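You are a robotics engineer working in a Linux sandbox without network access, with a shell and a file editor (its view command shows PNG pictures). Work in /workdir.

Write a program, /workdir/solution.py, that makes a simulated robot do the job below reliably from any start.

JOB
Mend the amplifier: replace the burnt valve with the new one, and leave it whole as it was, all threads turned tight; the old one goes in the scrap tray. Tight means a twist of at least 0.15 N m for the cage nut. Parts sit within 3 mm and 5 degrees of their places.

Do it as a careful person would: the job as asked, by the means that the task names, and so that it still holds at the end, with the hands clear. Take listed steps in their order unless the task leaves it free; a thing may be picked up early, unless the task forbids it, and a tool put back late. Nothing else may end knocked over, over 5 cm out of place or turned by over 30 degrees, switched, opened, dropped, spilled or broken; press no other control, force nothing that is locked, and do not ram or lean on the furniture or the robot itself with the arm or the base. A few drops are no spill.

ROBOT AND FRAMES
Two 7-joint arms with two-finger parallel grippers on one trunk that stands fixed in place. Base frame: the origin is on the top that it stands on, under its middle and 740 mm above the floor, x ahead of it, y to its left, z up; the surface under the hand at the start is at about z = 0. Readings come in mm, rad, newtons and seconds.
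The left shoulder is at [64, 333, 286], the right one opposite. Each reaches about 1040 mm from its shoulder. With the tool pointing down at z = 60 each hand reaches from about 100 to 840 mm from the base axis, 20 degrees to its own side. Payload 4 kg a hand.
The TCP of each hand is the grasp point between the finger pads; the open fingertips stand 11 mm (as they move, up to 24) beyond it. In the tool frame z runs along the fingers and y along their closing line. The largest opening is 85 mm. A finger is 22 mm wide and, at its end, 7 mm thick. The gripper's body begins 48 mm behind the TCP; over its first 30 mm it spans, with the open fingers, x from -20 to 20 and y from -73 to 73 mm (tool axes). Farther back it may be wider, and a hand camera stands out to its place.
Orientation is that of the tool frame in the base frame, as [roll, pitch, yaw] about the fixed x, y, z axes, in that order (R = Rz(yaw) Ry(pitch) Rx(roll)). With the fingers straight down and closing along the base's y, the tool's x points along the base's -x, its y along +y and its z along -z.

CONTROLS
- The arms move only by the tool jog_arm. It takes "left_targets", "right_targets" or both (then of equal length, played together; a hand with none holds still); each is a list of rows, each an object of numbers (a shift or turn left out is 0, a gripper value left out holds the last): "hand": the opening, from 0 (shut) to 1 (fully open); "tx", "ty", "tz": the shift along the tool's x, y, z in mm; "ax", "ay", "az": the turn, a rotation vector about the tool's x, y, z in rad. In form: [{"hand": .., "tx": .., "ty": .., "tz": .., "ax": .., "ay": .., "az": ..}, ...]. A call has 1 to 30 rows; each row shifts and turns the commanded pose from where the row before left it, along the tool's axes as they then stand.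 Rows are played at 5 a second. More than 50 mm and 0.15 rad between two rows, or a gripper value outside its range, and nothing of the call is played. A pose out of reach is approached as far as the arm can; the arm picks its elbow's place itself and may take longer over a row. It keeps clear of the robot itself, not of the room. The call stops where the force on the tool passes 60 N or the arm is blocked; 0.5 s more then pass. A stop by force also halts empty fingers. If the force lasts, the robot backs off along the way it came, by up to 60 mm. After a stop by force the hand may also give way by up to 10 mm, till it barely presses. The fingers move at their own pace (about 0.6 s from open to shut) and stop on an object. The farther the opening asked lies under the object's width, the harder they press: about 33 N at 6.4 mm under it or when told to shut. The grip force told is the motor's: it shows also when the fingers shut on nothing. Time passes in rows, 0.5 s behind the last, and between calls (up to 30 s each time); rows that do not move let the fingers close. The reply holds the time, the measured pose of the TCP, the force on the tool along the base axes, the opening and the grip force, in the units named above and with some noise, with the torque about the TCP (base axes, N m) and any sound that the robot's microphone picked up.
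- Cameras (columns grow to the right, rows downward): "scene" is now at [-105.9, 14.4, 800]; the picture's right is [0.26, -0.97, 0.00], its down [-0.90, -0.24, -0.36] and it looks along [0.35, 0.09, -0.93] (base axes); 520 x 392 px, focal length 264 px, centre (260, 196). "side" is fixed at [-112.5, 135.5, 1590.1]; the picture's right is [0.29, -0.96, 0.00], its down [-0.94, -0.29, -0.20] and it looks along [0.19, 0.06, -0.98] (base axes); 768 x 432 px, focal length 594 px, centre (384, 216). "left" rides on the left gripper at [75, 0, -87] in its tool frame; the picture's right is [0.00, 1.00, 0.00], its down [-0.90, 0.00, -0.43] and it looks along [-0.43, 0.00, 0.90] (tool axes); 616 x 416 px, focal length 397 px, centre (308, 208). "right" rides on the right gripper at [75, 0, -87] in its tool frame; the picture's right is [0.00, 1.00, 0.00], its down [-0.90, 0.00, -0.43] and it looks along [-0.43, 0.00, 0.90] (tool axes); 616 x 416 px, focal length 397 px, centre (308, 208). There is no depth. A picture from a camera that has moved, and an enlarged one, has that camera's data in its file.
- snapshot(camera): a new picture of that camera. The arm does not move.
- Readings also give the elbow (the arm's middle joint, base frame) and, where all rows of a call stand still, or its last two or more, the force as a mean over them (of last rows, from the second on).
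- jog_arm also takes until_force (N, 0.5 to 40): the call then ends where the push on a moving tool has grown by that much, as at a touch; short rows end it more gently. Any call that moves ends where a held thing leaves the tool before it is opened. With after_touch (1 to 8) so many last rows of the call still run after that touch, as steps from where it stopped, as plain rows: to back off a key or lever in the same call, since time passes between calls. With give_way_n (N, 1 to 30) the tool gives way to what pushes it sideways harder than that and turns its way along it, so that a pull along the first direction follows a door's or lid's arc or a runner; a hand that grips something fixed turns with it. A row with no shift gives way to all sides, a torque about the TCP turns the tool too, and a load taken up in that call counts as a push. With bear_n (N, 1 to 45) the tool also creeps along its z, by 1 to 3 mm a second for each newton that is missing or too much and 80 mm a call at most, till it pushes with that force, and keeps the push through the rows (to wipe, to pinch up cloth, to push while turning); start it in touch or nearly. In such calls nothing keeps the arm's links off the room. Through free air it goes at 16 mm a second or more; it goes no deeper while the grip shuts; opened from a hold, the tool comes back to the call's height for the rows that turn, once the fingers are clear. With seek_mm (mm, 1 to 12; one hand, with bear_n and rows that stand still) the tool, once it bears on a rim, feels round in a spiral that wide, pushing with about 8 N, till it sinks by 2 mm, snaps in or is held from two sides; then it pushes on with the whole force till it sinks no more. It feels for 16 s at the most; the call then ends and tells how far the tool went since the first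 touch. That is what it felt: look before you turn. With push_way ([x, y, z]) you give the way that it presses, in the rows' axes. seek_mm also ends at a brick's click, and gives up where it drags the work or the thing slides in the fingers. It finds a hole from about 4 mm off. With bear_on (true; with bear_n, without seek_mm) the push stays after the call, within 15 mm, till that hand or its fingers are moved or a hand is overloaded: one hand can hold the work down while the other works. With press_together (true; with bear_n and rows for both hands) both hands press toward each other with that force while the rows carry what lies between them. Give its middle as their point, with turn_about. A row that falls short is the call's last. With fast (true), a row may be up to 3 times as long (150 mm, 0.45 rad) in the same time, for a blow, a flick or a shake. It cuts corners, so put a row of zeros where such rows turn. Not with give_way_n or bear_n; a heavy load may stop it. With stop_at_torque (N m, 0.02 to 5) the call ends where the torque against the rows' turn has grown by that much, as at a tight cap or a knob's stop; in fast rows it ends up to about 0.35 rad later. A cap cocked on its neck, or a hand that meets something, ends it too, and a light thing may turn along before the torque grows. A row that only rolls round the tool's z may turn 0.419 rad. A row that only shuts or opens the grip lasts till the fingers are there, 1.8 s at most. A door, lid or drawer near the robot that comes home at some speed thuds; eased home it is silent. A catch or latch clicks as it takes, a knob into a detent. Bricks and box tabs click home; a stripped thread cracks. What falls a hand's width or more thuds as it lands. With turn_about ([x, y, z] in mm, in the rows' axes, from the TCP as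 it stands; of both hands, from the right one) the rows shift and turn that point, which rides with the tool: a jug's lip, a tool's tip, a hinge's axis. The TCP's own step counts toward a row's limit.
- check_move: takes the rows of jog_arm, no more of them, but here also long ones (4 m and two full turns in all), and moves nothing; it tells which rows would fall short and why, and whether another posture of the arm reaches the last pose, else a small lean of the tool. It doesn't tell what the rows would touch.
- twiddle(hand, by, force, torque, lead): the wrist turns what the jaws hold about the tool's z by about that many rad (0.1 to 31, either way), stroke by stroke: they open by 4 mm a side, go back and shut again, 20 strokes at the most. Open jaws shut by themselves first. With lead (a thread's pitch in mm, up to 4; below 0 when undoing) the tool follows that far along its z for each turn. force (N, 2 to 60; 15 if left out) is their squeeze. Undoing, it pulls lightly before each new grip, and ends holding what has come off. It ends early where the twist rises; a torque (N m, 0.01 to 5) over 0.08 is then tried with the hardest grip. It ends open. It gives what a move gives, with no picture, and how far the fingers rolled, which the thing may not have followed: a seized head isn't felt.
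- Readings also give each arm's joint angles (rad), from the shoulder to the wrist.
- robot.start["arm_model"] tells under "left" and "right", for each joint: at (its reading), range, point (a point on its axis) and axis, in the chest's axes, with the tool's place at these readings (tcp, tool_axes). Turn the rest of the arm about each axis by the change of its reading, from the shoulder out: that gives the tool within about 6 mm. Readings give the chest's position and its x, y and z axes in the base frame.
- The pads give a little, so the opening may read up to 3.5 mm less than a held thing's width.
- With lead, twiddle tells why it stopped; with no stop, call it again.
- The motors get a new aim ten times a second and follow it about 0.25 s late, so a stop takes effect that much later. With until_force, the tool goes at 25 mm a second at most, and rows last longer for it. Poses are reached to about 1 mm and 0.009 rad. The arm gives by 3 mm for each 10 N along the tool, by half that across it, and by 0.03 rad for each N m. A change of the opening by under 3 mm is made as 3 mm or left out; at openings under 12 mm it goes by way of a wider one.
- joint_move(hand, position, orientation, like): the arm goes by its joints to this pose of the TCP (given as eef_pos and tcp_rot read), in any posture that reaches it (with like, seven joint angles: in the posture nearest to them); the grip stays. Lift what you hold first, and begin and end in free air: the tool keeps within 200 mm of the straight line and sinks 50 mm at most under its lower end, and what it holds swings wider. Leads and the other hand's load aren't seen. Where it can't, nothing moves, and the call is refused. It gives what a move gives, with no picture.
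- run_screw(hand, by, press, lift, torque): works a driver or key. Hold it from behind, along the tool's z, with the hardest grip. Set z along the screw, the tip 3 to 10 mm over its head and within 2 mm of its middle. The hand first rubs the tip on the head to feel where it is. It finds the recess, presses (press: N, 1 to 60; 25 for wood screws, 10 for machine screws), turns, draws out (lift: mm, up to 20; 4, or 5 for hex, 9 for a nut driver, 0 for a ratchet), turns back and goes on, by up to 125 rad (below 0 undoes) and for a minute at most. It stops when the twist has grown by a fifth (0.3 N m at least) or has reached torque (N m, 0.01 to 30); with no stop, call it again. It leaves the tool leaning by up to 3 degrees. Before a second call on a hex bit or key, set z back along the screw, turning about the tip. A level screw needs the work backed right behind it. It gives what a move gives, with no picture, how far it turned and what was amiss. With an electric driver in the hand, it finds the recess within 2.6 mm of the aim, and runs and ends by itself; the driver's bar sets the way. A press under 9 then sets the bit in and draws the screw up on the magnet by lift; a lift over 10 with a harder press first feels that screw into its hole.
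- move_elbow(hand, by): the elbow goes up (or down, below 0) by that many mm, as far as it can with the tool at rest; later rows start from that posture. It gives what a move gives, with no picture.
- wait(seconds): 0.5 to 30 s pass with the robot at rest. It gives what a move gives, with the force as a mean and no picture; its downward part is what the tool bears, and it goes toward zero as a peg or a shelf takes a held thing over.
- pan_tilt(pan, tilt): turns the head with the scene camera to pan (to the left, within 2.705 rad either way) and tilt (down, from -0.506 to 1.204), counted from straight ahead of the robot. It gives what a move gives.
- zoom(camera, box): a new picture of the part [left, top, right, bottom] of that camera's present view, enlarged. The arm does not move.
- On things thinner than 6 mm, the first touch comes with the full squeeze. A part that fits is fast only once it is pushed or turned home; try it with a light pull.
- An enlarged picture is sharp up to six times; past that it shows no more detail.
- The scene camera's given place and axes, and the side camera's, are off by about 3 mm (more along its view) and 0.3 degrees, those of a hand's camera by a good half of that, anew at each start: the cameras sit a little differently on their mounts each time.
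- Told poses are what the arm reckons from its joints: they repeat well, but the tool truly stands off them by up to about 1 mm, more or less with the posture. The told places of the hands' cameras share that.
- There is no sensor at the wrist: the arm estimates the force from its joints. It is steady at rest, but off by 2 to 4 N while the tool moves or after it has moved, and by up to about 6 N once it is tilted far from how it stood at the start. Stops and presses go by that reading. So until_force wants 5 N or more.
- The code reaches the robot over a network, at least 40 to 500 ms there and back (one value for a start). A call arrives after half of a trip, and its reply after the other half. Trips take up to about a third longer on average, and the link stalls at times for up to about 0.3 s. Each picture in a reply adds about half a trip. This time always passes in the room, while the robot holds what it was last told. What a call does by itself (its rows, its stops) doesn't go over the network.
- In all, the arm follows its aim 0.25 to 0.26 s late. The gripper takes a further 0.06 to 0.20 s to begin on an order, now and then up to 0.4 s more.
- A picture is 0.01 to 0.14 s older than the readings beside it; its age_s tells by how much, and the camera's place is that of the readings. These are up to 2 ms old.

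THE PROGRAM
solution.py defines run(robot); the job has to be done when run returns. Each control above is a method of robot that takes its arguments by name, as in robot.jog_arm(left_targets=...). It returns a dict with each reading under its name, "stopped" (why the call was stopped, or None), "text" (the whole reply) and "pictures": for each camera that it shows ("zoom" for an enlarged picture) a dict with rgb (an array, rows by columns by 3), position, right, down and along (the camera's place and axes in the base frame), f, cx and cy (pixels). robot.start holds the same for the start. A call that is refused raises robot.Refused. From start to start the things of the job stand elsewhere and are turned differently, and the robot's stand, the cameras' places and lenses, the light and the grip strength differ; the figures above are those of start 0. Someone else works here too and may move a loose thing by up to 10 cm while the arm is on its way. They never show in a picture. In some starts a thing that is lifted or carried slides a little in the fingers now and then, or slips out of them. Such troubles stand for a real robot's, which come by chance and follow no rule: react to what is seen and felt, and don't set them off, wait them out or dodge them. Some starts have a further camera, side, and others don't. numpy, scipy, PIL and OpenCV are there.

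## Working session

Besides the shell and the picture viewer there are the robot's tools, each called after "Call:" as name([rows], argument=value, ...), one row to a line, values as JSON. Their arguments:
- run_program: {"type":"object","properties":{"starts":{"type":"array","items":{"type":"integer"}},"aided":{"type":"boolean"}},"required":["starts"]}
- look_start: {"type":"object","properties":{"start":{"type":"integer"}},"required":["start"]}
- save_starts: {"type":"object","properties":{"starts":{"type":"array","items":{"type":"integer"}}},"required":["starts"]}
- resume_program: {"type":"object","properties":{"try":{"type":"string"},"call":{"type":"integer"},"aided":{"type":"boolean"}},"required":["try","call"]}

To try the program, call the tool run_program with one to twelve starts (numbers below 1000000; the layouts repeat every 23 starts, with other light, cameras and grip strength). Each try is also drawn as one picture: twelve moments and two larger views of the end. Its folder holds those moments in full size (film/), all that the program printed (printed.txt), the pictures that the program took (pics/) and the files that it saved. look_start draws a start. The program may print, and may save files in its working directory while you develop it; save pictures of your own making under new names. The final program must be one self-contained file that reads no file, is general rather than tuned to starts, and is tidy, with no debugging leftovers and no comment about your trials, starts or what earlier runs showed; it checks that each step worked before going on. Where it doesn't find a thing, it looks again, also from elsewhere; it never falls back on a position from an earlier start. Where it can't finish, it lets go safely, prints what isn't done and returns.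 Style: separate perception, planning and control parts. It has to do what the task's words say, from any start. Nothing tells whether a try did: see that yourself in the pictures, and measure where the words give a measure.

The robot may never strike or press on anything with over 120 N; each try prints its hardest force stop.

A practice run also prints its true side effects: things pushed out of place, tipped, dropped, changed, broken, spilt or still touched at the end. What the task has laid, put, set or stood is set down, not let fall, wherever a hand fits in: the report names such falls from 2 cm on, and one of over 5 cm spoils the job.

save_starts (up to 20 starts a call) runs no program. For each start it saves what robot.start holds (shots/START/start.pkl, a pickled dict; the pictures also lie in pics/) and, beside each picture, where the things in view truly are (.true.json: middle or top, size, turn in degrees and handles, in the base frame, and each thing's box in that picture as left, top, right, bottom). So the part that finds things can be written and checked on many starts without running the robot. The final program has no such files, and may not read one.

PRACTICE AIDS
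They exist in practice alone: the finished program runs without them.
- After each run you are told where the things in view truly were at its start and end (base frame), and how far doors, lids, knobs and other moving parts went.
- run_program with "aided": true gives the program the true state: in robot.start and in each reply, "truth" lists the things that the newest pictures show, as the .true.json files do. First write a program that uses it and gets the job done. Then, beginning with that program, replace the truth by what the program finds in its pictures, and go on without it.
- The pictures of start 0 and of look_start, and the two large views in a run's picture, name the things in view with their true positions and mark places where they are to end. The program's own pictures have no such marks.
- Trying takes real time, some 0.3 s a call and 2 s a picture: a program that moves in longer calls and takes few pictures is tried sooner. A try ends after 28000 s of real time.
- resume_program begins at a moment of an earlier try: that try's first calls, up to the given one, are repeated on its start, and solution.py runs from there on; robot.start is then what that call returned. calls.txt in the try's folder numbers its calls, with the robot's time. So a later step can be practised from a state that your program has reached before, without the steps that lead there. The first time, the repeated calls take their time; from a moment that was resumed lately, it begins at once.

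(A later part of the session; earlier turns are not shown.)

Call:
run_program(starts=[0,2,3,5,6,10,11,12,13,14], aided=true)

```text
start 0: the program ran to its end; ended at 1304 s after 520 calls; force stops 0; side effects: none; picture: runs/045_start0/film.png
truly, at the start (base frame, mm): amplifier chassis middle [186.0, 109.0, 94.0], turned -88.0 degrees; valve cage middle [143.0, 107.0, 128.0], turned -88.0 degrees; new valve middle [175.0, -76.0, 55.0], turned -180.0 degrees; cage nut middle [139.0, 203.0, 184.0], turned -88.0 degrees; cage nut middle [146.0, 11.0, 184.0], turned -88.0 degrees; scrap tray top [30.0, -151.0, 2.0], turned -95.0 degrees
truly, at the end (base frame, mm): amplifier chassis middle [186.0, 109.0, 94.0], turned -88.0 degrees; valve clamp middle [400.0, -330.0, 11.0], turned -90.0 degrees; valve cage middle [486.0, -30.0, 73.0], turned -90.0 degrees; good valve middle [142.0, 135.0, 102.0], turned -88.0 degrees; new valve middle [524.0, -426.0, 15.0], turned 180.0 degrees; clamp cap middle [331.0, -259.0, 9.0], turned -71.0 degrees; clamp cap middle [469.0, -310.0, 9.0], turned -90.0 degrees; cage nut middle [367.0, -198.0, 8.0], turned 128.0 degrees; cage nut middle [470.0, -244.0, 8.0], turned 20.0 degrees; burnt valve middle [33.0, -148.0, 19.0], turned -110.0 degrees; scrap tray top [30.0, -151.0, 2.0], turned -95.0 degrees; valve stand middle [175.0, -106.0, 11.0], turned -90.0 degrees; amplifier leaflet middle [426.0, 497.0, 133.0], turned -105.0 degrees; scrap tray middle [30.0, -151.0, 18.0], turned -95.0 degrees
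Stopped: the valve could not be picked up. Not done: plug in the new valve; put back a clamp; put back a clamp cap; put back a clamp cap; put back a cage; put back a cage nut; put back a cage nut.

start 2: the program ran to its end; ended at 488 s after 188 calls; force stops 0; side effects: none; picture: runs/045_start2/film.png
truly, at the start (base frame, mm): amplifier chassis middle [229.0, 157.0, 94.0], turned -97.0 degrees; valve cage middle [186.0, 162.0, 128.0], turned -97.0 degrees; new valve middle [313.0, -66.0, 55.0], turned 156.0 degrees; cage nut middle [197.0, 257.0, 184.0], turned -97.0 degrees; cage nut middle [175.0, 67.0, 184.0], turned -97.0 degrees; scrap tray top [137.0, -133.0, 2.0], turned -67.0 degrees; valve stand middle [301.0, -93.0, 11.0], turned -114.0 degrees
truly, at the end (base frame, mm): amplifier chassis middle [229.0, 157.0, 94.0], turned -97.0 degrees; valve clamp middle [186.0, 162.0, 154.0], turned -97.0 degrees; valve cage middle [422.0, -16.0, 43.0], turned -108.0 degrees; good valve middle [190.0, 190.0, 102.0], turned -97.0 degrees; new valve middle [208.0, -78.0, 15.0], turned 42.0 degrees; clamp cap middle [194.0, 226.0, 155.0], turned -97.0 degrees; clamp cap middle [179.0, 99.0, 155.0], turned -97.0 degrees; cage nut middle [331.0, -225.0, 8.0], turned 89.0 degrees; cage nut middle [476.0, -244.0, 8.0], turned 18.0 degrees; burnt valve middle [183.0, 134.0, 102.0], turned -97.0 degrees; scrap tray top [137.0, -133.0, 2.0], turned -67.0 degrees; valve stand middle [298.0, -92.0, 11.0], turned -112.0 degrees; scrap tray middle [137.0, -133.0, 18.0], turned -67.0 degrees; amplifier leaflet middle [490.0, 528.0, 133.0], turned -91.0 degrees
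Stopped: 1.0023529411764707 is not a number from 0 to 1. Not done: take off a cage; take off a clamp cap; take off a clamp cap; take off a clamp; put the burnt valve in the scrap tray; plug in the new valve; put back a clamp; put back a clamp cap; put back a clamp cap; put back a cage; put back a cage nut; put back a cage nut.

start 3: the program crashed; ended at 633 s after 268 calls; force stops 0; side effects: none; picture: runs/045_start3/film.png
truly, at the start (base frame, mm): amplifier chassis middle [219.0, 158.0, 94.0], turned -91.0 degrees; valve cage middle [176.0, 158.0, 128.0], turned -91.0 degrees; good valve middle [176.0, 186.0, 102.0], turned -91.0 degrees; new valve middle [317.0, -95.0, 55.0], turned -150.0 degrees; cage nut middle [177.0, 254.0, 184.0], turned -91.0 degrees; cage nut middle [174.0, 62.0, 184.0], turned -91.0 degrees; burnt valve middle [175.0, 130.0, 102.0], turned -91.0 degrees; scrap tray top [154.0, -98.0, 2.0], turned -108.0 degrees
truly, at the end (base frame, mm): amplifier chassis middle [219.0, 158.0, 94.0], turned -91.0 degrees; valve clamp middle [323.0, -174.0, 32.0], turned -92.0 degrees; valve cage middle [495.0, -19.0, 73.0], turned -90.0 degrees; good valve middle [176.0, 186.0, 102.0], turned -91.0 degrees; new valve middle [175.0, 131.0, 102.0], turned -152.0 degrees; clamp cap middle [335.0, -315.0, 9.0], turned -90.0 degrees; clamp cap middle [330.0, -255.0, 9.0], turned -90.0 degrees; cage nut middle [476.0, -306.0, 8.0], turned 90.0 degrees; cage nut middle [471.0, -235.0, 8.0], turned 18.0 degrees; burnt valve middle [160.0, -98.0, 19.0], turned -129.0 degrees; scrap tray top [154.0, -98.0, 2.0], turned -108.0 degrees; valve stand middle [332.0, -121.0, 11.0], turned -60.0 degrees; scrap tray middle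 [154.0, -98.0, 18.0], turned -108.0 degrees
Traceback (most recent call last):
  File "solution.py", line 1866, in run
    try: _run(_Robot(robot))
         ~~~~^^^^^^^^^^^^^^^
  File "solution.py", line 1778, in run
    action(*arguments)
    ~~~~~~^^^^^^^^^^^^
  File "solution.py", line 1902, in g
    return f(*a, **k)
  File "solution.py", line 1852, in g
    try: r = f(*a, **k)
             ~^^^^^^^^^
  File "solution.py", line 1757, in put_in
    self.deliver(part, self.insert)
    ~~~~~~~~~~~~^^^^^^^^^^^^^^^^^^^
  File "solution.py", line 1530, in deliver
    self.fetch(thing)
    ~~~~~~~~~~^^^^^^^
  File "solution.py", line 1518, in fetch
    self.pick_up(thing)
    ~~~~~~~~~~~~^^^^^^^
  File "solution.py", line 1852, in g
    try: r = f(*a, **k)
             ~^^^^^^^^^
  File "solution.py", line 1458, in pick_up
    grasp = self.reach_for(thing, failed)
  File "solution.py", line 1852, in g
    try: r = f(*a, **k)
             ~^^^^^^^^^
  File "solution.py", line 1412, in reach_for
    for grasp in grasps(thing, self.boxes(but=thing), failed)[:60]:
                 ~~~~~~^^^^^^^^^^^^^^^^^^^^^^^^^^^^^^^^^^^^^^
  File "solution.py", line 811, in grasps
    for yaw, tilt, lean in grasp_choices(thing):
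                           ~~~~~~~~~~~~~^^^^^^^
  File "solution.py", line 790, in grasp_choices
    return across * (abs(roll) <= max(abs(pitch), 10)) + ends * (abs(pitch) <= max(abs(roll), 10))
           ~~~~~~~^~~~~~~~~~~~~~~~~~~~~~~~~~~~~~~~~~~~
TypeError: can't multiply sequence by non-int of type 'numpy.bool'

start 5: the program ran to its end; ended at 1016 s after 297 calls; force stops 0; side effects: none; picture: runs/045_start5/film.png
truly, at the start (base frame, mm): amplifier chassis middle [249.0, 149.0, 94.0], turned -102.0 degrees; valve cage middle [207.0, 158.0, 128.0], turned -102.0 degrees; new valve middle [260.0, -56.0, 55.0], turned -159.0 degrees; cage nut middle [227.0, 252.0, 184.0], turned -102.0 degrees; cage nut middle [187.0, 64.0, 184.0], turned -102.0 degrees; scrap tray top [72.0, -178.0, 2.0], turned -101.0 degrees; valve stand middle [270.0, -84.0, 11.0], turned -69.0 degrees; amplifier leaflet middle [500.0, 464.0, 133.0], turned -91.0 degrees
truly, at the end (base frame, mm): amplifier chassis middle [249.0, 149.0, 94.0], turned -102.0 degrees; valve clamp middle [401.0, -331.0, 11.0], turned -90.0 degrees; valve cage middle [485.0, -32.0, 73.0], turned -90.0 degrees; good valve middle [213.0, 186.0, 102.0], turned -102.0 degrees; new valve middle [322.0, -60.0, 26.0], turned -73.0 degrees; clamp cap middle [330.0, -260.0, 9.0], turned -90.0 degrees; clamp cap middle [470.0, -311.0, 9.0], turned -90.0 degrees; cage nut middle [366.0, -202.0, 8.0], turned 55.0 degrees; cage nut middle [472.0, -244.0, 8.0], turned -16.0 degrees; burnt valve middle [73.0, -177.0, 19.0], turned -109.0 degrees; scrap tray top [72.0, -178.0, 2.0], turned -101.0 degrees; valve stand middle [271.0, -84.0, 11.0], turned -69.0 degrees; scrap tray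 middle [72.0, -178.0, 18.0], turned -101.0 degrees
Stopped: the valve was not found. Not done: plug in the new valve; put back a clamp; put back a clamp cap; put back a clamp cap; put back a cage; put back a cage nut; put back a cage nut.

start 6: the program ran to its end; ended at 1217 s after 320 calls; force stops 0; side effects: amp valve burnt was dropped, not set down; picture: runs/045_start6/film.png
truly, at the start (base frame, mm): amplifier chassis middle [236.0, 134.0, 94.0], turned -68.0 degrees; valve cage middle [196.0, 118.0, 128.0], turned -68.0 degrees; new valve middle [271.0, -79.0, 55.0], turned 152.0 degrees; cage nut middle [160.0, 207.0, 184.0], turned -68.0 degrees; cage nut middle [232.0, 29.0, 184.0], turned -68.0 degrees; scrap tray top [64.0, -166.0, 2.0], turned -59.0 degrees; amplifier leaflet middle [465.0, 556.0, 133.0], turned -77.0 degrees; valve stand middle [257.0, -105.0, 11.0], turned -118.0 degrees
truly, at the end (base frame, mm): amplifier chassis middle [236.0, 134.0, 94.0], turned -68.0 degrees; valve clamp middle [243.0, 100.0, 64.0], turned -80.0 degrees; valve cage middle [497.0, -30.0, 73.0], turned -90.0 degrees; good valve middle [185.0, 144.0, 102.0], turned -68.0 degrees; new valve middle [271.0, -79.0, 55.0], turned 152.0 degrees; clamp cap middle [330.0, -254.0, 9.0], turned -59.0 degrees; clamp cap middle [470.0, -309.0, 9.0], turned -90.0 degrees; cage nut middle [376.0, -200.0, 8.0], turned 127.0 degrees; cage nut middle [470.0, -245.0, 8.0], turned 20.0 degrees; burnt valve middle [100.0, -33.0, 15.0], turned -56.0 degrees; scrap tray top [64.0, -166.0, 2.0], turned -59.0 degrees; valve stand middle [257.0, -105.0, 11.0], turned -118.0 degrees; scrap tray middle [64.0, -166.0, 18.0], turned -59.0 degrees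; amplifier leaflet middle [465.0, 556.0, 133.0], turned -77.0 degrees
Stopped: the valve was not found. Not done: put the burnt valve in the scrap tray; plug in the new valve; put back a clamp; put back a clamp cap; put back a clamp cap; put back a cage; put back a cage nut; put back a cage nut.

start 10: the program ran to its end; ended at 1457 s after 563 calls; force stops 0; side effects: amp valve burnt was dropped, not set down; picture: runs/045_start10/film.png
truly, at the start (base frame, mm): amplifier chassis middle [219.0, 125.0, 94.0], turned -98.0 degrees; valve cage middle [176.0, 131.0, 128.0], turned -98.0 degrees; good valve middle [180.0, 159.0, 102.0], turned -98.0 degrees; new valve middle [280.0, -125.0, 55.0], turned 171.0 degrees; cage nut middle [189.0, 226.0, 184.0], turned -98.0 degrees; cage nut middle [164.0, 36.0, 184.0], turned -98.0 degrees; burnt valve middle [173.0, 103.0, 102.0], turned -98.0 degrees; scrap tray top [135.0, -132.0, 2.0], turned -104.0 degrees; valve stand middle [276.0, -155.0, 11.0], turned -99.0 degrees; amplifier leaflet middle [499.0, 396.0, 133.0], turned -92.0 degrees; scrap tray middle [135.0, -132.0, 18.0], turned -104.0 degrees
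truly, at the end (base frame, mm): amplifier chassis middle [219.0, 125.0, 94.0], turned -98.0 degrees; valve cage middle [177.0, 131.0, 128.0], turned -98.0 degrees; good valve middle [180.0, 159.0, 102.0], turned -98.0 degrees; new valve middle [173.0, 103.0, 102.0], turned 163.0 degrees; cage nut middle [189.0, 226.0, 184.0], turned 70.0 degrees; cage nut middle [164.0, 36.0, 183.0], turned -3.0 degrees; burnt valve middle [91.0, -151.0, 19.0], turned 168.0 degrees; scrap tray top [133.0, -132.0, 2.0], turned -103.0 degrees; valve stand middle [276.0, -155.0, 11.0], turned -99.0 degrees; scrap tray middle [133.0, -132.0, 18.0], turned -103.0 degrees
The amplifier is mended.

start 11: the program ran to its end; ended at 741 s after 291 calls; force stops 1, the hardest at 66 N; side effects: none; picture: runs/045_start11/film.png
truly, at the start (base frame, mm): amplifier chassis middle [189.0, 136.0, 94.0], turned -92.0 degrees; valve cage middle [146.0, 138.0, 128.0], turned -92.0 degrees; new valve middle [266.0, -85.0, 55.0], turned 161.0 degrees; cage nut middle [149.0, 234.0, 184.0], turned -92.0 degrees; cage nut middle [143.0, 42.0, 184.0], turned -92.0 degrees; scrap tray top [66.0, -156.0, 2.0], turned -108.0 degrees; valve stand middle [256.0, -113.0, 11.0], turned -109.0 degrees
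truly, at the end (base frame, mm): amplifier chassis middle [189.0, 136.0, 94.0], turned -92.0 degrees; valve clamp middle [146.0, 138.0, 154.0], turned -92.0 degrees; valve cage middle [393.0, -41.0, 44.0], turned -122.0 degrees; good valve middle [147.0, 166.0, 102.0], turned -92.0 degrees; new valve middle [162.0, -161.0, 15.0], turned -168.0 degrees; cage nut middle [367.0, -200.0, 8.0], turned 90.0 degrees; cage nut middle [469.0, -244.0, 8.0], turned 163.0 degrees; burnt valve middle [146.0, 110.0, 102.0], turned -92.0 degrees; scrap tray top [66.0, -156.0, 2.0], turned -108.0 degrees; valve stand middle [256.0, -113.0, 11.0], turned -109.0 degrees; amplifier leaflet middle [408.0, 533.0, 133.0], turned -76.0 degrees; scrap tray middle [66.0, -156.0, 18.0], turned -108.0 degrees
Stopped: the right arm did not get through: stopped in row 3 (right hand): the force on the tool passed its limit at 66 N (the readings are from after the stop); the commanded pose is now the measured one. Not done: take off a cage; take off a clamp cap; take off a clamp cap; take off a clamp; put the burnt valve in the scrap tray; plug in the new valve; put back a clamp; put back a clamp cap; put back a clamp cap; put back a cage; put back a cage nut; put back a cage nut.

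start 12: the program crashed; ended at 343 s after 128 calls; force stops 0; side effects: none; picture: runs/045_start12/film.png
truly, at the start (base frame, mm): amplifier chassis middle [198.0, 72.0, 94.0], turned -85.0 degrees; valve cage middle [155.0, 68.0, 128.0], turned -85.0 degrees; new valve middle [189.0, -135.0, 55.0], turned -175.0 degrees; cage nut middle [147.0, 164.0, 184.0], turned -85.0 degrees; cage nut middle [163.0, -27.0, 184.0], turned -85.0 degrees; scrap tray top [49.0, -179.0, 2.0], turned -101.0 degrees; amplifier leaflet middle [455.0, 373.0, 133.0], turned -102.0 degrees; valve stand middle [192.0, -165.0, 11.0], turned -85.0 degrees
truly, at the end (base frame, mm): amplifier chassis middle [198.0, 72.0, 94.0], turned -85.0 degrees; valve cage middle [155.0, 69.0, 128.0], turned -85.0 degrees; new valve middle [189.0, -135.0, 55.0], turned -175.0 degrees; cage nut middle [365.0, -200.0, 8.0], turned 127.0 degrees; cage nut middle [472.0, -243.0, 8.0], turned 19.0 degrees; scrap tray top [49.0, -179.0, 2.0], turned -101.0 degrees; valve stand middle [192.0, -165.0, 11.0], turned -85.0 degrees; scrap tray middle [49.0, -179.0, 18.0], turned -101.0 degrees
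Traceback (most recent call last):
  File "solution.py", line 1866, in run
    try: _run(_Robot(robot))
         ~~~~^^^^^^^^^^^^^^^
  File "solution.py", line 1778, in run
    action(*arguments)
    ~~~~~~^^^^^^^^^^^^
  File "solution.py", line 1902, in g
    return f(*a, **k)
  File "solution.py", line 1852, in g
    try: r = f(*a, **k)
             ~^^^^^^^^^
  File "solution.py", line 1587, in take_off
    self.deliver(part, self.set_down)
    ~~~~~~~~~~~~^^^^^^^^^^^^^^^^^^^^^
  File "solution.py", line 1530, in deliver
    self.fetch(thing)
    ~~~~~~~~~~^^^^^^^
  File "solution.py", line 1518, in fetch
    self.pick_up(thing)
    ~~~~~~~~~~~~^^^^^^^
  File "solution.py", line 1852, in g
    try: r = f(*a, **k)
             ~^^^^^^^^^
  File "solution.py", line 1458, in pick_up
    grasp = self.reach_for(thing, failed)
  File "solution.py", line 1852, in g
    try: r = f(*a, **k)
             ~^^^^^^^^^
  File "solution.py", line 1412, in reach_for
    for grasp in grasps(thing, self.boxes(but=thing), failed)[:60]:
                 ~~~~~~^^^^^^^^^^^^^^^^^^^^^^^^^^^^^^^^^^^^^^
  File "solution.py", line 811, in grasps
    for yaw, tilt, lean in grasp_choices(thing):
                           ~~~~~~~~~~~~~^^^^^^^
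  File "solution.py", line 790, in grasp_choices
    return across * (abs(roll) <= max(abs(pitch), 10)) + ends * (abs(pitch) <= max(abs(roll), 10))
           ~~~~~~~^~~~~~~~~~~~~~~~~~~~~~~~~~~~~~~~~~~~
TypeError: can't multiply sequence by non-int of type 'numpy.bool'

start 13: the program ran to its end; ended at 628 s after 284 calls; force stops 0; side effects: amp valve burnt was dropped, not set down; picture: runs/045_start13/film.png
truly, at the start (base frame, mm): amplifier chassis middle [210.0, 88.0, 94.0], turned -94.0 degrees; valve cage middle [168.0, 91.0, 128.0], turned -94.0 degrees; new valve middle [212.0, -121.0, 55.0], turned -150.0 degrees; cage nut middle [174.0, 187.0, 184.0], turned -94.0 degrees; cage nut middle [161.0, -5.0, 184.0], turned -94.0 degrees; scrap tray top [57.0, -162.0, 2.0], turned -75.0 degrees; valve stand middle [227.0, -147.0, 11.0], turned -60.0 degrees
truly, at the end (base frame, mm): amplifier chassis middle [210.0, 88.0, 94.0], turned -94.0 degrees; valve clamp middle [402.0, -330.0, 11.0], turned -90.0 degrees; valve cage middle [487.0, -30.0, 73.0], turned -90.0 degrees; good valve middle [169.0, 119.0, 102.0], turned -94.0 degrees; new valve middle [212.0, -120.0, 55.0], turned -150.0 degrees; clamp cap middle [331.0, -261.0, 9.0], turned -84.0 degrees; clamp cap middle [473.0, -309.0, 9.0], turned -90.0 degrees; cage nut middle [367.0, -199.0, 8.0], turned 92.0 degrees; cage nut middle [471.0, -245.0, 8.0], turned 20.0 degrees; burnt valve middle [182.0, -165.0, 15.0], turned 15.0 degrees; scrap tray top [55.0, -163.0, 2.0], turned -76.0 degrees; valve stand middle [228.0, -146.0, 11.0], turned -60.0 degrees; scrap tray middle [55.0, -163.0, 18.0], turned -76.0 degrees
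Stopped: the valve lies where the hand cannot get at it. Not done: put the burnt valve in the scrap tray; plug in the new valve; put back a clamp; put back a clamp cap; put back a clamp cap; put back a cage; put back a cage nut; put back a cage nut.

start 14: the program crashed; ended at 375 s after 139 calls; force stops 0; side effects: none; picture: runs/045_start14/film.png
truly, at the start (base frame, mm): amplifier chassis middle [197.0, 143.0, 94.0], turned -91.0 degrees; valve cage middle [154.0, 143.0, 128.0], turned -91.0 degrees; new valve middle [344.0, -45.0, 55.0], turned 167.0 degrees; cage nut middle [156.0, 239.0, 184.0], turned -91.0 degrees; cage nut middle [153.0, 47.0, 184.0], turned -91.0 degrees; scrap tray top [183.0, -127.0, 2.0], turned -96.0 degrees; valve stand middle [337.0, -74.0, 11.0], turned -103.0 degrees; amplifier leaflet middle [417.0, 397.0, 133.0], turned -89.0 degrees
truly, at the end (base frame, mm): amplifier chassis middle [197.0, 143.0, 94.0], turned -91.0 degrees; valve clamp middle [155.0, 143.0, 154.0], turned -91.0 degrees; valve cage middle [204.0, 98.0, 168.0], turned -85.0 degrees; good valve middle [155.0, 171.0, 102.0], turned -91.0 degrees; new valve middle [344.0, -45.0, 55.0], turned 167.0 degrees; clamp cap middle [156.0, 207.0, 155.0], turned -91.0 degrees; clamp cap middle [153.0, 79.0, 155.0], turned -91.0 degrees; cage nut middle [380.0, -199.0, 8.0], turned 91.0 degrees; cage nut middle [471.0, -244.0, 8.0], turned 18.0 degrees; burnt valve middle [154.0, 115.0, 102.0], turned -91.0 degrees; scrap tray top [183.0, -127.0, 2.0], turned -96.0 degrees; scrap tray middle [183.0, -127.0, 18.0], turned -96.0 degrees; valve stand middle [337.0, -74.0, 11.0], turned -103.0 degrees; amplifier leaflet middle [417.0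, 397.0, 133.0], turned -89.0 degrees
Traceback (most recent call last):
  File "solution.py", line 1866, in run
    try: _run(_Robot(robot))
         ~~~~^^^^^^^^^^^^^^^
  File "solution.py", line 1778, in run
    action(*arguments)
    ~~~~~~^^^^^^^^^^^^
  File "solution.py", line 1902, in g
    return f(*a, **k)
  File "solution.py", line 1852, in g
    try: r = f(*a, **k)
             ~^^^^^^^^^
  File "solution.py", line 1587, in take_off
    self.deliver(part, self.set_down)
    ~~~~~~~~~~~~^^^^^^^^^^^^^^^^^^^^^
  File "solution.py", line 1530, in deliver
    self.fetch(thing)
    ~~~~~~~~~~^^^^^^^
  File "solution.py", line 1518, in fetch
    self.pick_up(thing)
    ~~~~~~~~~~~~^^^^^^^
  File "solution.py", line 1852, in g
    try: r = f(*a, **k)
             ~^^^^^^^^^
  File "solution.py", line 1458, in pick_up
    grasp = self.reach_for(thing, failed)
  File "solution.py", line 1852, in g
    try: r = f(*a, **k)
             ~^^^^^^^^^
  File "solution.py", line 1412, in reach_for
    for grasp in grasps(thing, self.boxes(but=thing), failed)[:60]:
                 ~~~~~~^^^^^^^^^^^^^^^^^^^^^^^^^^^^^^^^^^^^^^
  File "solution.py", line 811, in grasps
    for yaw, tilt, lean in grasp_choices(thing):
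                           ~~~~~~~~~~~~~^^^^^^^
  File "solution.py", line 790, in grasp_choices
    return across * (abs(roll) <= max(abs(pitch), 10)) + ends * (abs(pitch) <= max(abs(roll), 10))
           ~~~~~~~^~~~~~~~~~~~~~~~~~~~~~~~~~~~~~~~~~~~
TypeError: can't multiply sequence by non-int of type 'numpy.bool'
```

```bash
cd /workdir/dev; wc -l src/*; cat build.sh; cat slip.sh; cat src/a_head*
```

```text
  293 src/a_head.py
  333 src/b_perception.py
  314 src/c_planning.py
  186 src/d_arm.py
  661 src/e_job.py
   81 src/z_dev.py
 1868 total
#!/bin/sh
cd /workdir/dev
cat src/a_head.py src/b_perception.py src/c_planning.py > per.py
cat src/[a-e]_*.py > final.py
if [ "$1" = final ]; then cp final.py ../solution.py; elif [ -n "$1" ]; then cat final.py src/z_dev.py tests/$1.py > ../solution.py; else cat final.py src/z_dev.py > ../solution.py; fi
python3 -m pyflakes final.py 2>/dev/null; python3 -c "import ast;ast.parse(open('/workdir/solution.py').read())"; wc -l final.py
#!/bin/sh
# slip.sh "PLAN dict" seed
cd /workdir/dev && ./build.sh slip && python3 - "$1" "${2:-0}" <<'PY'
import sys
s=open('/workdir/solution.py').read().replace('PLAN_PLACEHOLDER', sys.argv[1]+'\nSEED = '+sys.argv[2])
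open('/workdir/solution.py','w').write(s)
PY
"""Replace the burnt valve of the amplifier with the new one.

The right arm takes off the cage nuts, the cage, the clamp caps and the clamp, lays the burnt valve in the
scrap tray, plugs in the new one and puts everything back. Lengths are in mm and angles in degrees. A pose
is (x, y, z, yaw) in the base frame, z being the height of the thing's foot.
"""
from collections import namedtuple
from dataclasses import dataclass, replace
from functools import cached_property
from itertools import product

import cv2
import numpy as np
from scipy import ndimage
from scipy.optimize import least_squares
from scipy.spatial.transform import Rotation


class Unfinished(Exception):
    """A step cannot be done."""


class Unreachable(Unfinished):
    """The hand cannot get at a thing where it lies."""


class Dropped(Exception):
    """The held part has left the fingers."""


# ======================================================================================================
# Geometry of the parts
# ======================================================================================================

def heading(degrees):
    angle = np.radians(degrees)
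    return np.stack([np.cos(angle), np.sin(angle)], -1)


def bearing(vector):
    return float(np.degrees(np.arctan2(vector[1], vector[0])))


def about_z(degrees):
    cos, sin = heading(degrees)
    return np.array([[cos, -sin, 0], [sin, cos, 0], [0, 0, 1]])


def orientation(pose):
    """A thing's axes. After its yaw, the pose of a tumbled thing has a pitch and a roll."""
    return Rotation.from_euler("ZYX", [*pose[3:], 0, 0][:3], degrees=True).as_matrix()


def apart(first, second):
    """Horizontal distance."""
    return float(np.hypot(first[0] - second[0], first[1] - second[1]))


def nearest_angle(angle, wanted, period=180):
    return wanted + (angle - wanted + period / 2) % period - period / 2


def shifted(pose, x=0.0, y=0.0, z=0.0):
    """A pose moved along its own axes."""
    return pose + np.append(about_z(pose[3]) @ [x, y, z], 0)


# An edge is an array of samples, each a point and a tangent in the part's own frame. A shape is a function
# that gives the edges which a camera at `eye` (in that frame) sees.

def ring(radius, z, x=0.0, y=0.0, arc=(0, 360), count=36):
    way = heading(arc[0] + (arc[1] - arc[0]) * (np.arange(count) + 0.5) / count)
    return np.column_stack([[x, y] + radius * way, np.full(count, z), -way[:, 1], way[:, 0], np.zeros(count)])


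def line(start, end, count):
    run = np.subtract(end, start)
    share = (np.arange(count)[:, None] + 0.5) / count
    return np.hstack([start + share * run, np.tile(run / np.linalg.norm(run), (count, 1))])


def oblong(length, width, z, x=0.0, y=0.0, counts=(16, 10)):
    corners = [(x + a * length / 2, y + b * width / 2, z) for a, b in ((-1, -1), (1, -1), (1, 1), (-1, 1))]
    return np.vstack([line(corners[i], corners[(i + 1) % 4], counts[i % 2]) for i in range(4)])


def block(eye, size, z, spacing):
    """The edges that are seen of a block whose middle is at height z."""
    half, edges = np.divide(size, 2), []
    for axis, signs in product(range(3), product((-1, 1), repeat=2)):
        way, run = np.insert(signs, axis, 0), half * np.eye(3)[axis]
        if np.any((eye - [0, 0, z]) * way > half):
            middle = way * half + [0, 0, z]
            edges.append(line(middle - run, middle + run, max(2, int(size[axis] / spacing))))
    return np.vstack(edges)


def facing_arc(eye, radius, z, width, far=False):
    middle = bearing(eye) + 180 * far
    return ring(radius, z, arc=(middle - width / 2, middle + width / 2), count=20)


def flanks(eye, radius, low, high):
    side = radius * heading(bearing(eye) + 90)
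    return np.vstack([line((*way, low), (*way, high), 4) for way in (side, -side)])


def dome(eye, radius, z):
    """The skyline of a half ball whose centre is at height z."""
    sight = eye - [0, 0, z]
    distance = np.linalg.norm(sight)
    across = np.append(heading(bearing(eye) + 90), 0)
    axes = np.array([across, np.cross(sight / distance, across), sight / distance])
    arc = ring(radius * np.sqrt(1 - (radius / distance) ** 2), radius ** 2 / distance, arc=(0, 180), count=20)
    return np.hstack([arc[:, :3] @ axes + [0, 0, z], arc[:, 3:] @ axes])


def bore_shape(_eye):
    return [ring(3.15, 15)]


def nut_shape(eye):
    return bore_shape(eye) + [ring(12.05, 15)]


def cap_shape(eye):
    return [facing_arc(eye, 8.4, 0, 150), facing_arc(eye, 8.65, 16.6, 150, far=True), flanks(eye, 8.8, 2, 15)]


def clamp_shape(_eye):
    holes = ((3.5, 64), (3.5, -64), (11.4, 28), (11.4, -28))
    return [oblong(151.6, 34, 3, counts=(16, 6))] + [ring(radius, 3, x, count=12) for radius, x in holes]


def cage_shape(_eye):
    return [oblong(225.4, 67.6, 121, counts=(20, 8)), oblong(69, 8.8, 143.7, counts=(12, 6))]


def tumbled_cage_shape(eye):
    """The origin lies in the handle's bar."""
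    return [block(eye, (226, 68, 121), -79, 14), block(eye, (70, 9, 9), 0, 5)]


def tumbled_clamp_shape(eye):
    """The origin lies in the handle."""
    return [edge - [0, 0, CLAMP.middle, 0, 0, 0] for edge in clamp_shape(eye)]


def fallen_valve_shape(eye):
    sides = [flanks(eye, 15.4, 13, 32), flanks(eye, 14.6, 36, 56), flanks(eye, 14.6, 56, 76)]
    return sides + [facing_arc(eye, 15.4, 12, 150), facing_arc(eye, 14.6, 75.5, 150)[::2], dome(eye, 14.6, 75.5)]


def valve_shape(eye):
    return [facing_arc(eye, 15.45, 12, 130), facing_arc(eye, 12.95, 35.8, 170), dome(eye, 14.6, 75.5)]


def socket_shape(_eye):
    return [ring(18.05, 12), ring(3.8, 12, count=16)]


def stand_shape(_eye):
    return [oblong(119.6, 54, 22)]


def tray_shape(_eye):
    return [oblong(159, 118, 35)]


def chassis_shape(_eye):
    """The origin lies between the sockets, x runs along the row of studs and y toward the front."""
    deck = oblong(258.2, 177.4, 55, 0, -44.7, counts=(14, 10))
    capacitors = [ring(9.2, 104, x, -100.7, count=20) for x in (-18, 18)]
    transformers = [oblong(65.3, 29.2, 120.5, x, -96.9, counts=(8, 4)) for x in (-80, 80)]
    return [deck] + capacitors + transformers


def closed_cage_shape(eye):
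    cage = [edge + [0, 0, 55, 0, 0, 0] for edge in cage_shape(eye)]
    return cage + [ring(12, 191, x, count=20) for x in (-STUD, STUD)]


def closed_amplifier_shape(eye):
    return chassis_shape(eye)[1:] + closed_cage_shape(eye)


def cylinders(sections, bores):
    """The shape of a part made of cylinders (radius, low, high), with the mouths (radius, z) of its bore."""
    rims = [ring(radius, z, count=int(2.5 * radius)) for radius, *ends in sections for z in ends]
    rims += [ring(radius, z, count=16) for radius, z in bores]

    def shape(eye):
        edges = np.vstack(rims + [flanks(eye, *section) for section in sections])
        rays = edges[:, None, :3] + np.arange(1, 40, 1.5)[:, None] * eye / np.linalg.norm(eye)
        off_axis, z = np.hypot(rays[..., 0], rays[..., 1]), rays[..., 2]
        hidden = [(off_axis < radius - 0.1) & (z > low) & (z < high) for radius, low, high in sections]
        return [edges[~np.any(hidden, axis=(0, 2))]]

    return shape


def leaning(kind, upright, lean):
    """A round part's shape when it rests on the ground, leaning toward x."""
    turn = orientation([0, 0, 0, 0, lean])
    shift = [0, 0, kind.rest(lean)] - turn @ [0, 0, kind.middle]

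    def shape(eye):
        edges = np.vstack(upright((eye - shift) @ turn))
        return [np.hstack([edges[:, :3] @ turn.T + shift, edges[:, 3:] @ turn.T])]

    return shape


STUD, PIN, SOCKET = 96.0, 64.0, 28.0    # their distances from the amplifier's origin


@dataclass(frozen=True, eq=False)
class Kind:
    name: str
    shape: object
    size: tuple
    support: float          # share of its edges that a picture has to confirm
    grip: float = 0.0       # height of the TCP over its foot when it is held
    width: float = 0.0      # opening of the fingers shut on it
    opening: float = 0.0    # opening with which it is approached and left
    home: float = 0.0       # height of its foot when it is in place
    entered: float = 0.0    # its foot comes below this only if it has found its stud, pin or socket
    rim: float = 0.0        # height of its foot when it has missed them
    middle: float = 0.0     # height over its foot of the point about which it is thought to tip
    handle: float = 0.0     # length of its handle

    @property
    def round(self):
        return self.size[0] == self.size[1]

    def rest(self, lean):
        """The height of its middle over its pose."""
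        return {90: self.size[0] / 2, 180: self.size[2] - self.middle}.get(lean, self.middle)


NUT = Kind("cage nut", nut_shape, (24.5, 24.5, 15), 0.6, 27, 23.8, 48, 176, 185.5, 188, 9.5)
CAGE = Kind("cage", cage_shape, (226, 68, 145), 0.5, 150, 8.8, 40, 55, 59, 70, 139.5, 70)
CAP = Kind("clamp cap", cap_shape, (17, 17, 17.5), 0.7, 27, 16, 35, 146, 152, 157, 9)
CLAMP = Kind("clamp", clamp_shape, (152, 34, 22), 0.5, 30, 6.8, 28, 143, 146.5, 157, 13, 24)
VALVE = Kind("valve", valve_shape, (31, 31, 90), 0.65, 73, 29, 46, 57, 65.5, 69, 55)
STAND = Kind("valve stand", stand_shape, (120, 54, 22), 0.5)
TRAY = Kind("scrap tray", tray_shape, (160, 120, 35), 0.4)
AMPLIFIER = Kind("amplifier", closed_amplifier_shape, (260, 184, 200), 0.45)

IN_STAND = 10.0     # height of the new valve's foot in its stand
DECK = 55.0         # height of the amplifier's chassis

# The shapes of the round parts by their lean: 0 upright, 90 lying with the top toward x, 180 upside down.
POSTURES = {
    NUT: {lean: leaning(NUT, cylinders([(8.05, 0, 3.4), (12.25, 3.4, 15)], [(3.3, 0), (3.3, 15)]), lean)
          for lean in (0, 90, 180)},
    CAP: {lean: leaning(CAP, cylinders([(8.5, 0, 17.5)], [(2.6, 0)]), lean) for lean in (0, 90, 180)},
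    VALVE: {0: valve_shape, 90: leaning(VALVE, fallen_valve_shape, 90)},
}

# For the long parts: their shape when they have tumbled, the length of its bright metal, and likely leans.
TUMBLES = {
    CAGE: (tumbled_cage_shape, CAGE.handle, [(0, roll) for roll in range(-90, 91, 15)]),
    CLAMP: (tumbled_clamp_shape, CLAMP.size[0], list(product(range(-45, 46, 15), (-25, 0, 25)))),
}


@dataclass(eq=False)
class Thing:
    kind: Kind
    pose: np.ndarray = None
    lean: object = 0            # a key of POSTURES, or a long part's (pitch, roll); None while it is not known
    offset: float = None        # its place along the amplifier's row of studs
    spot: np.ndarray = None     # its place on the table while the amplifier is open

    @property
    def tumbled(self):
        return bool(self.lean) and not self.kind.round

    @property
    def toppled(self):
        return self.tumbled and abs(self.lean[1]) > 50

    @property
    def shape(self):
        return POSTURES[self.kind][self.lean] if self.lean and self.kind.round else self.kind.shape

    @property
    def middle(self):
        """From its pose up to its middle."""
        return np.array([0, 0, self.kind.rest(self.lean)])
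```

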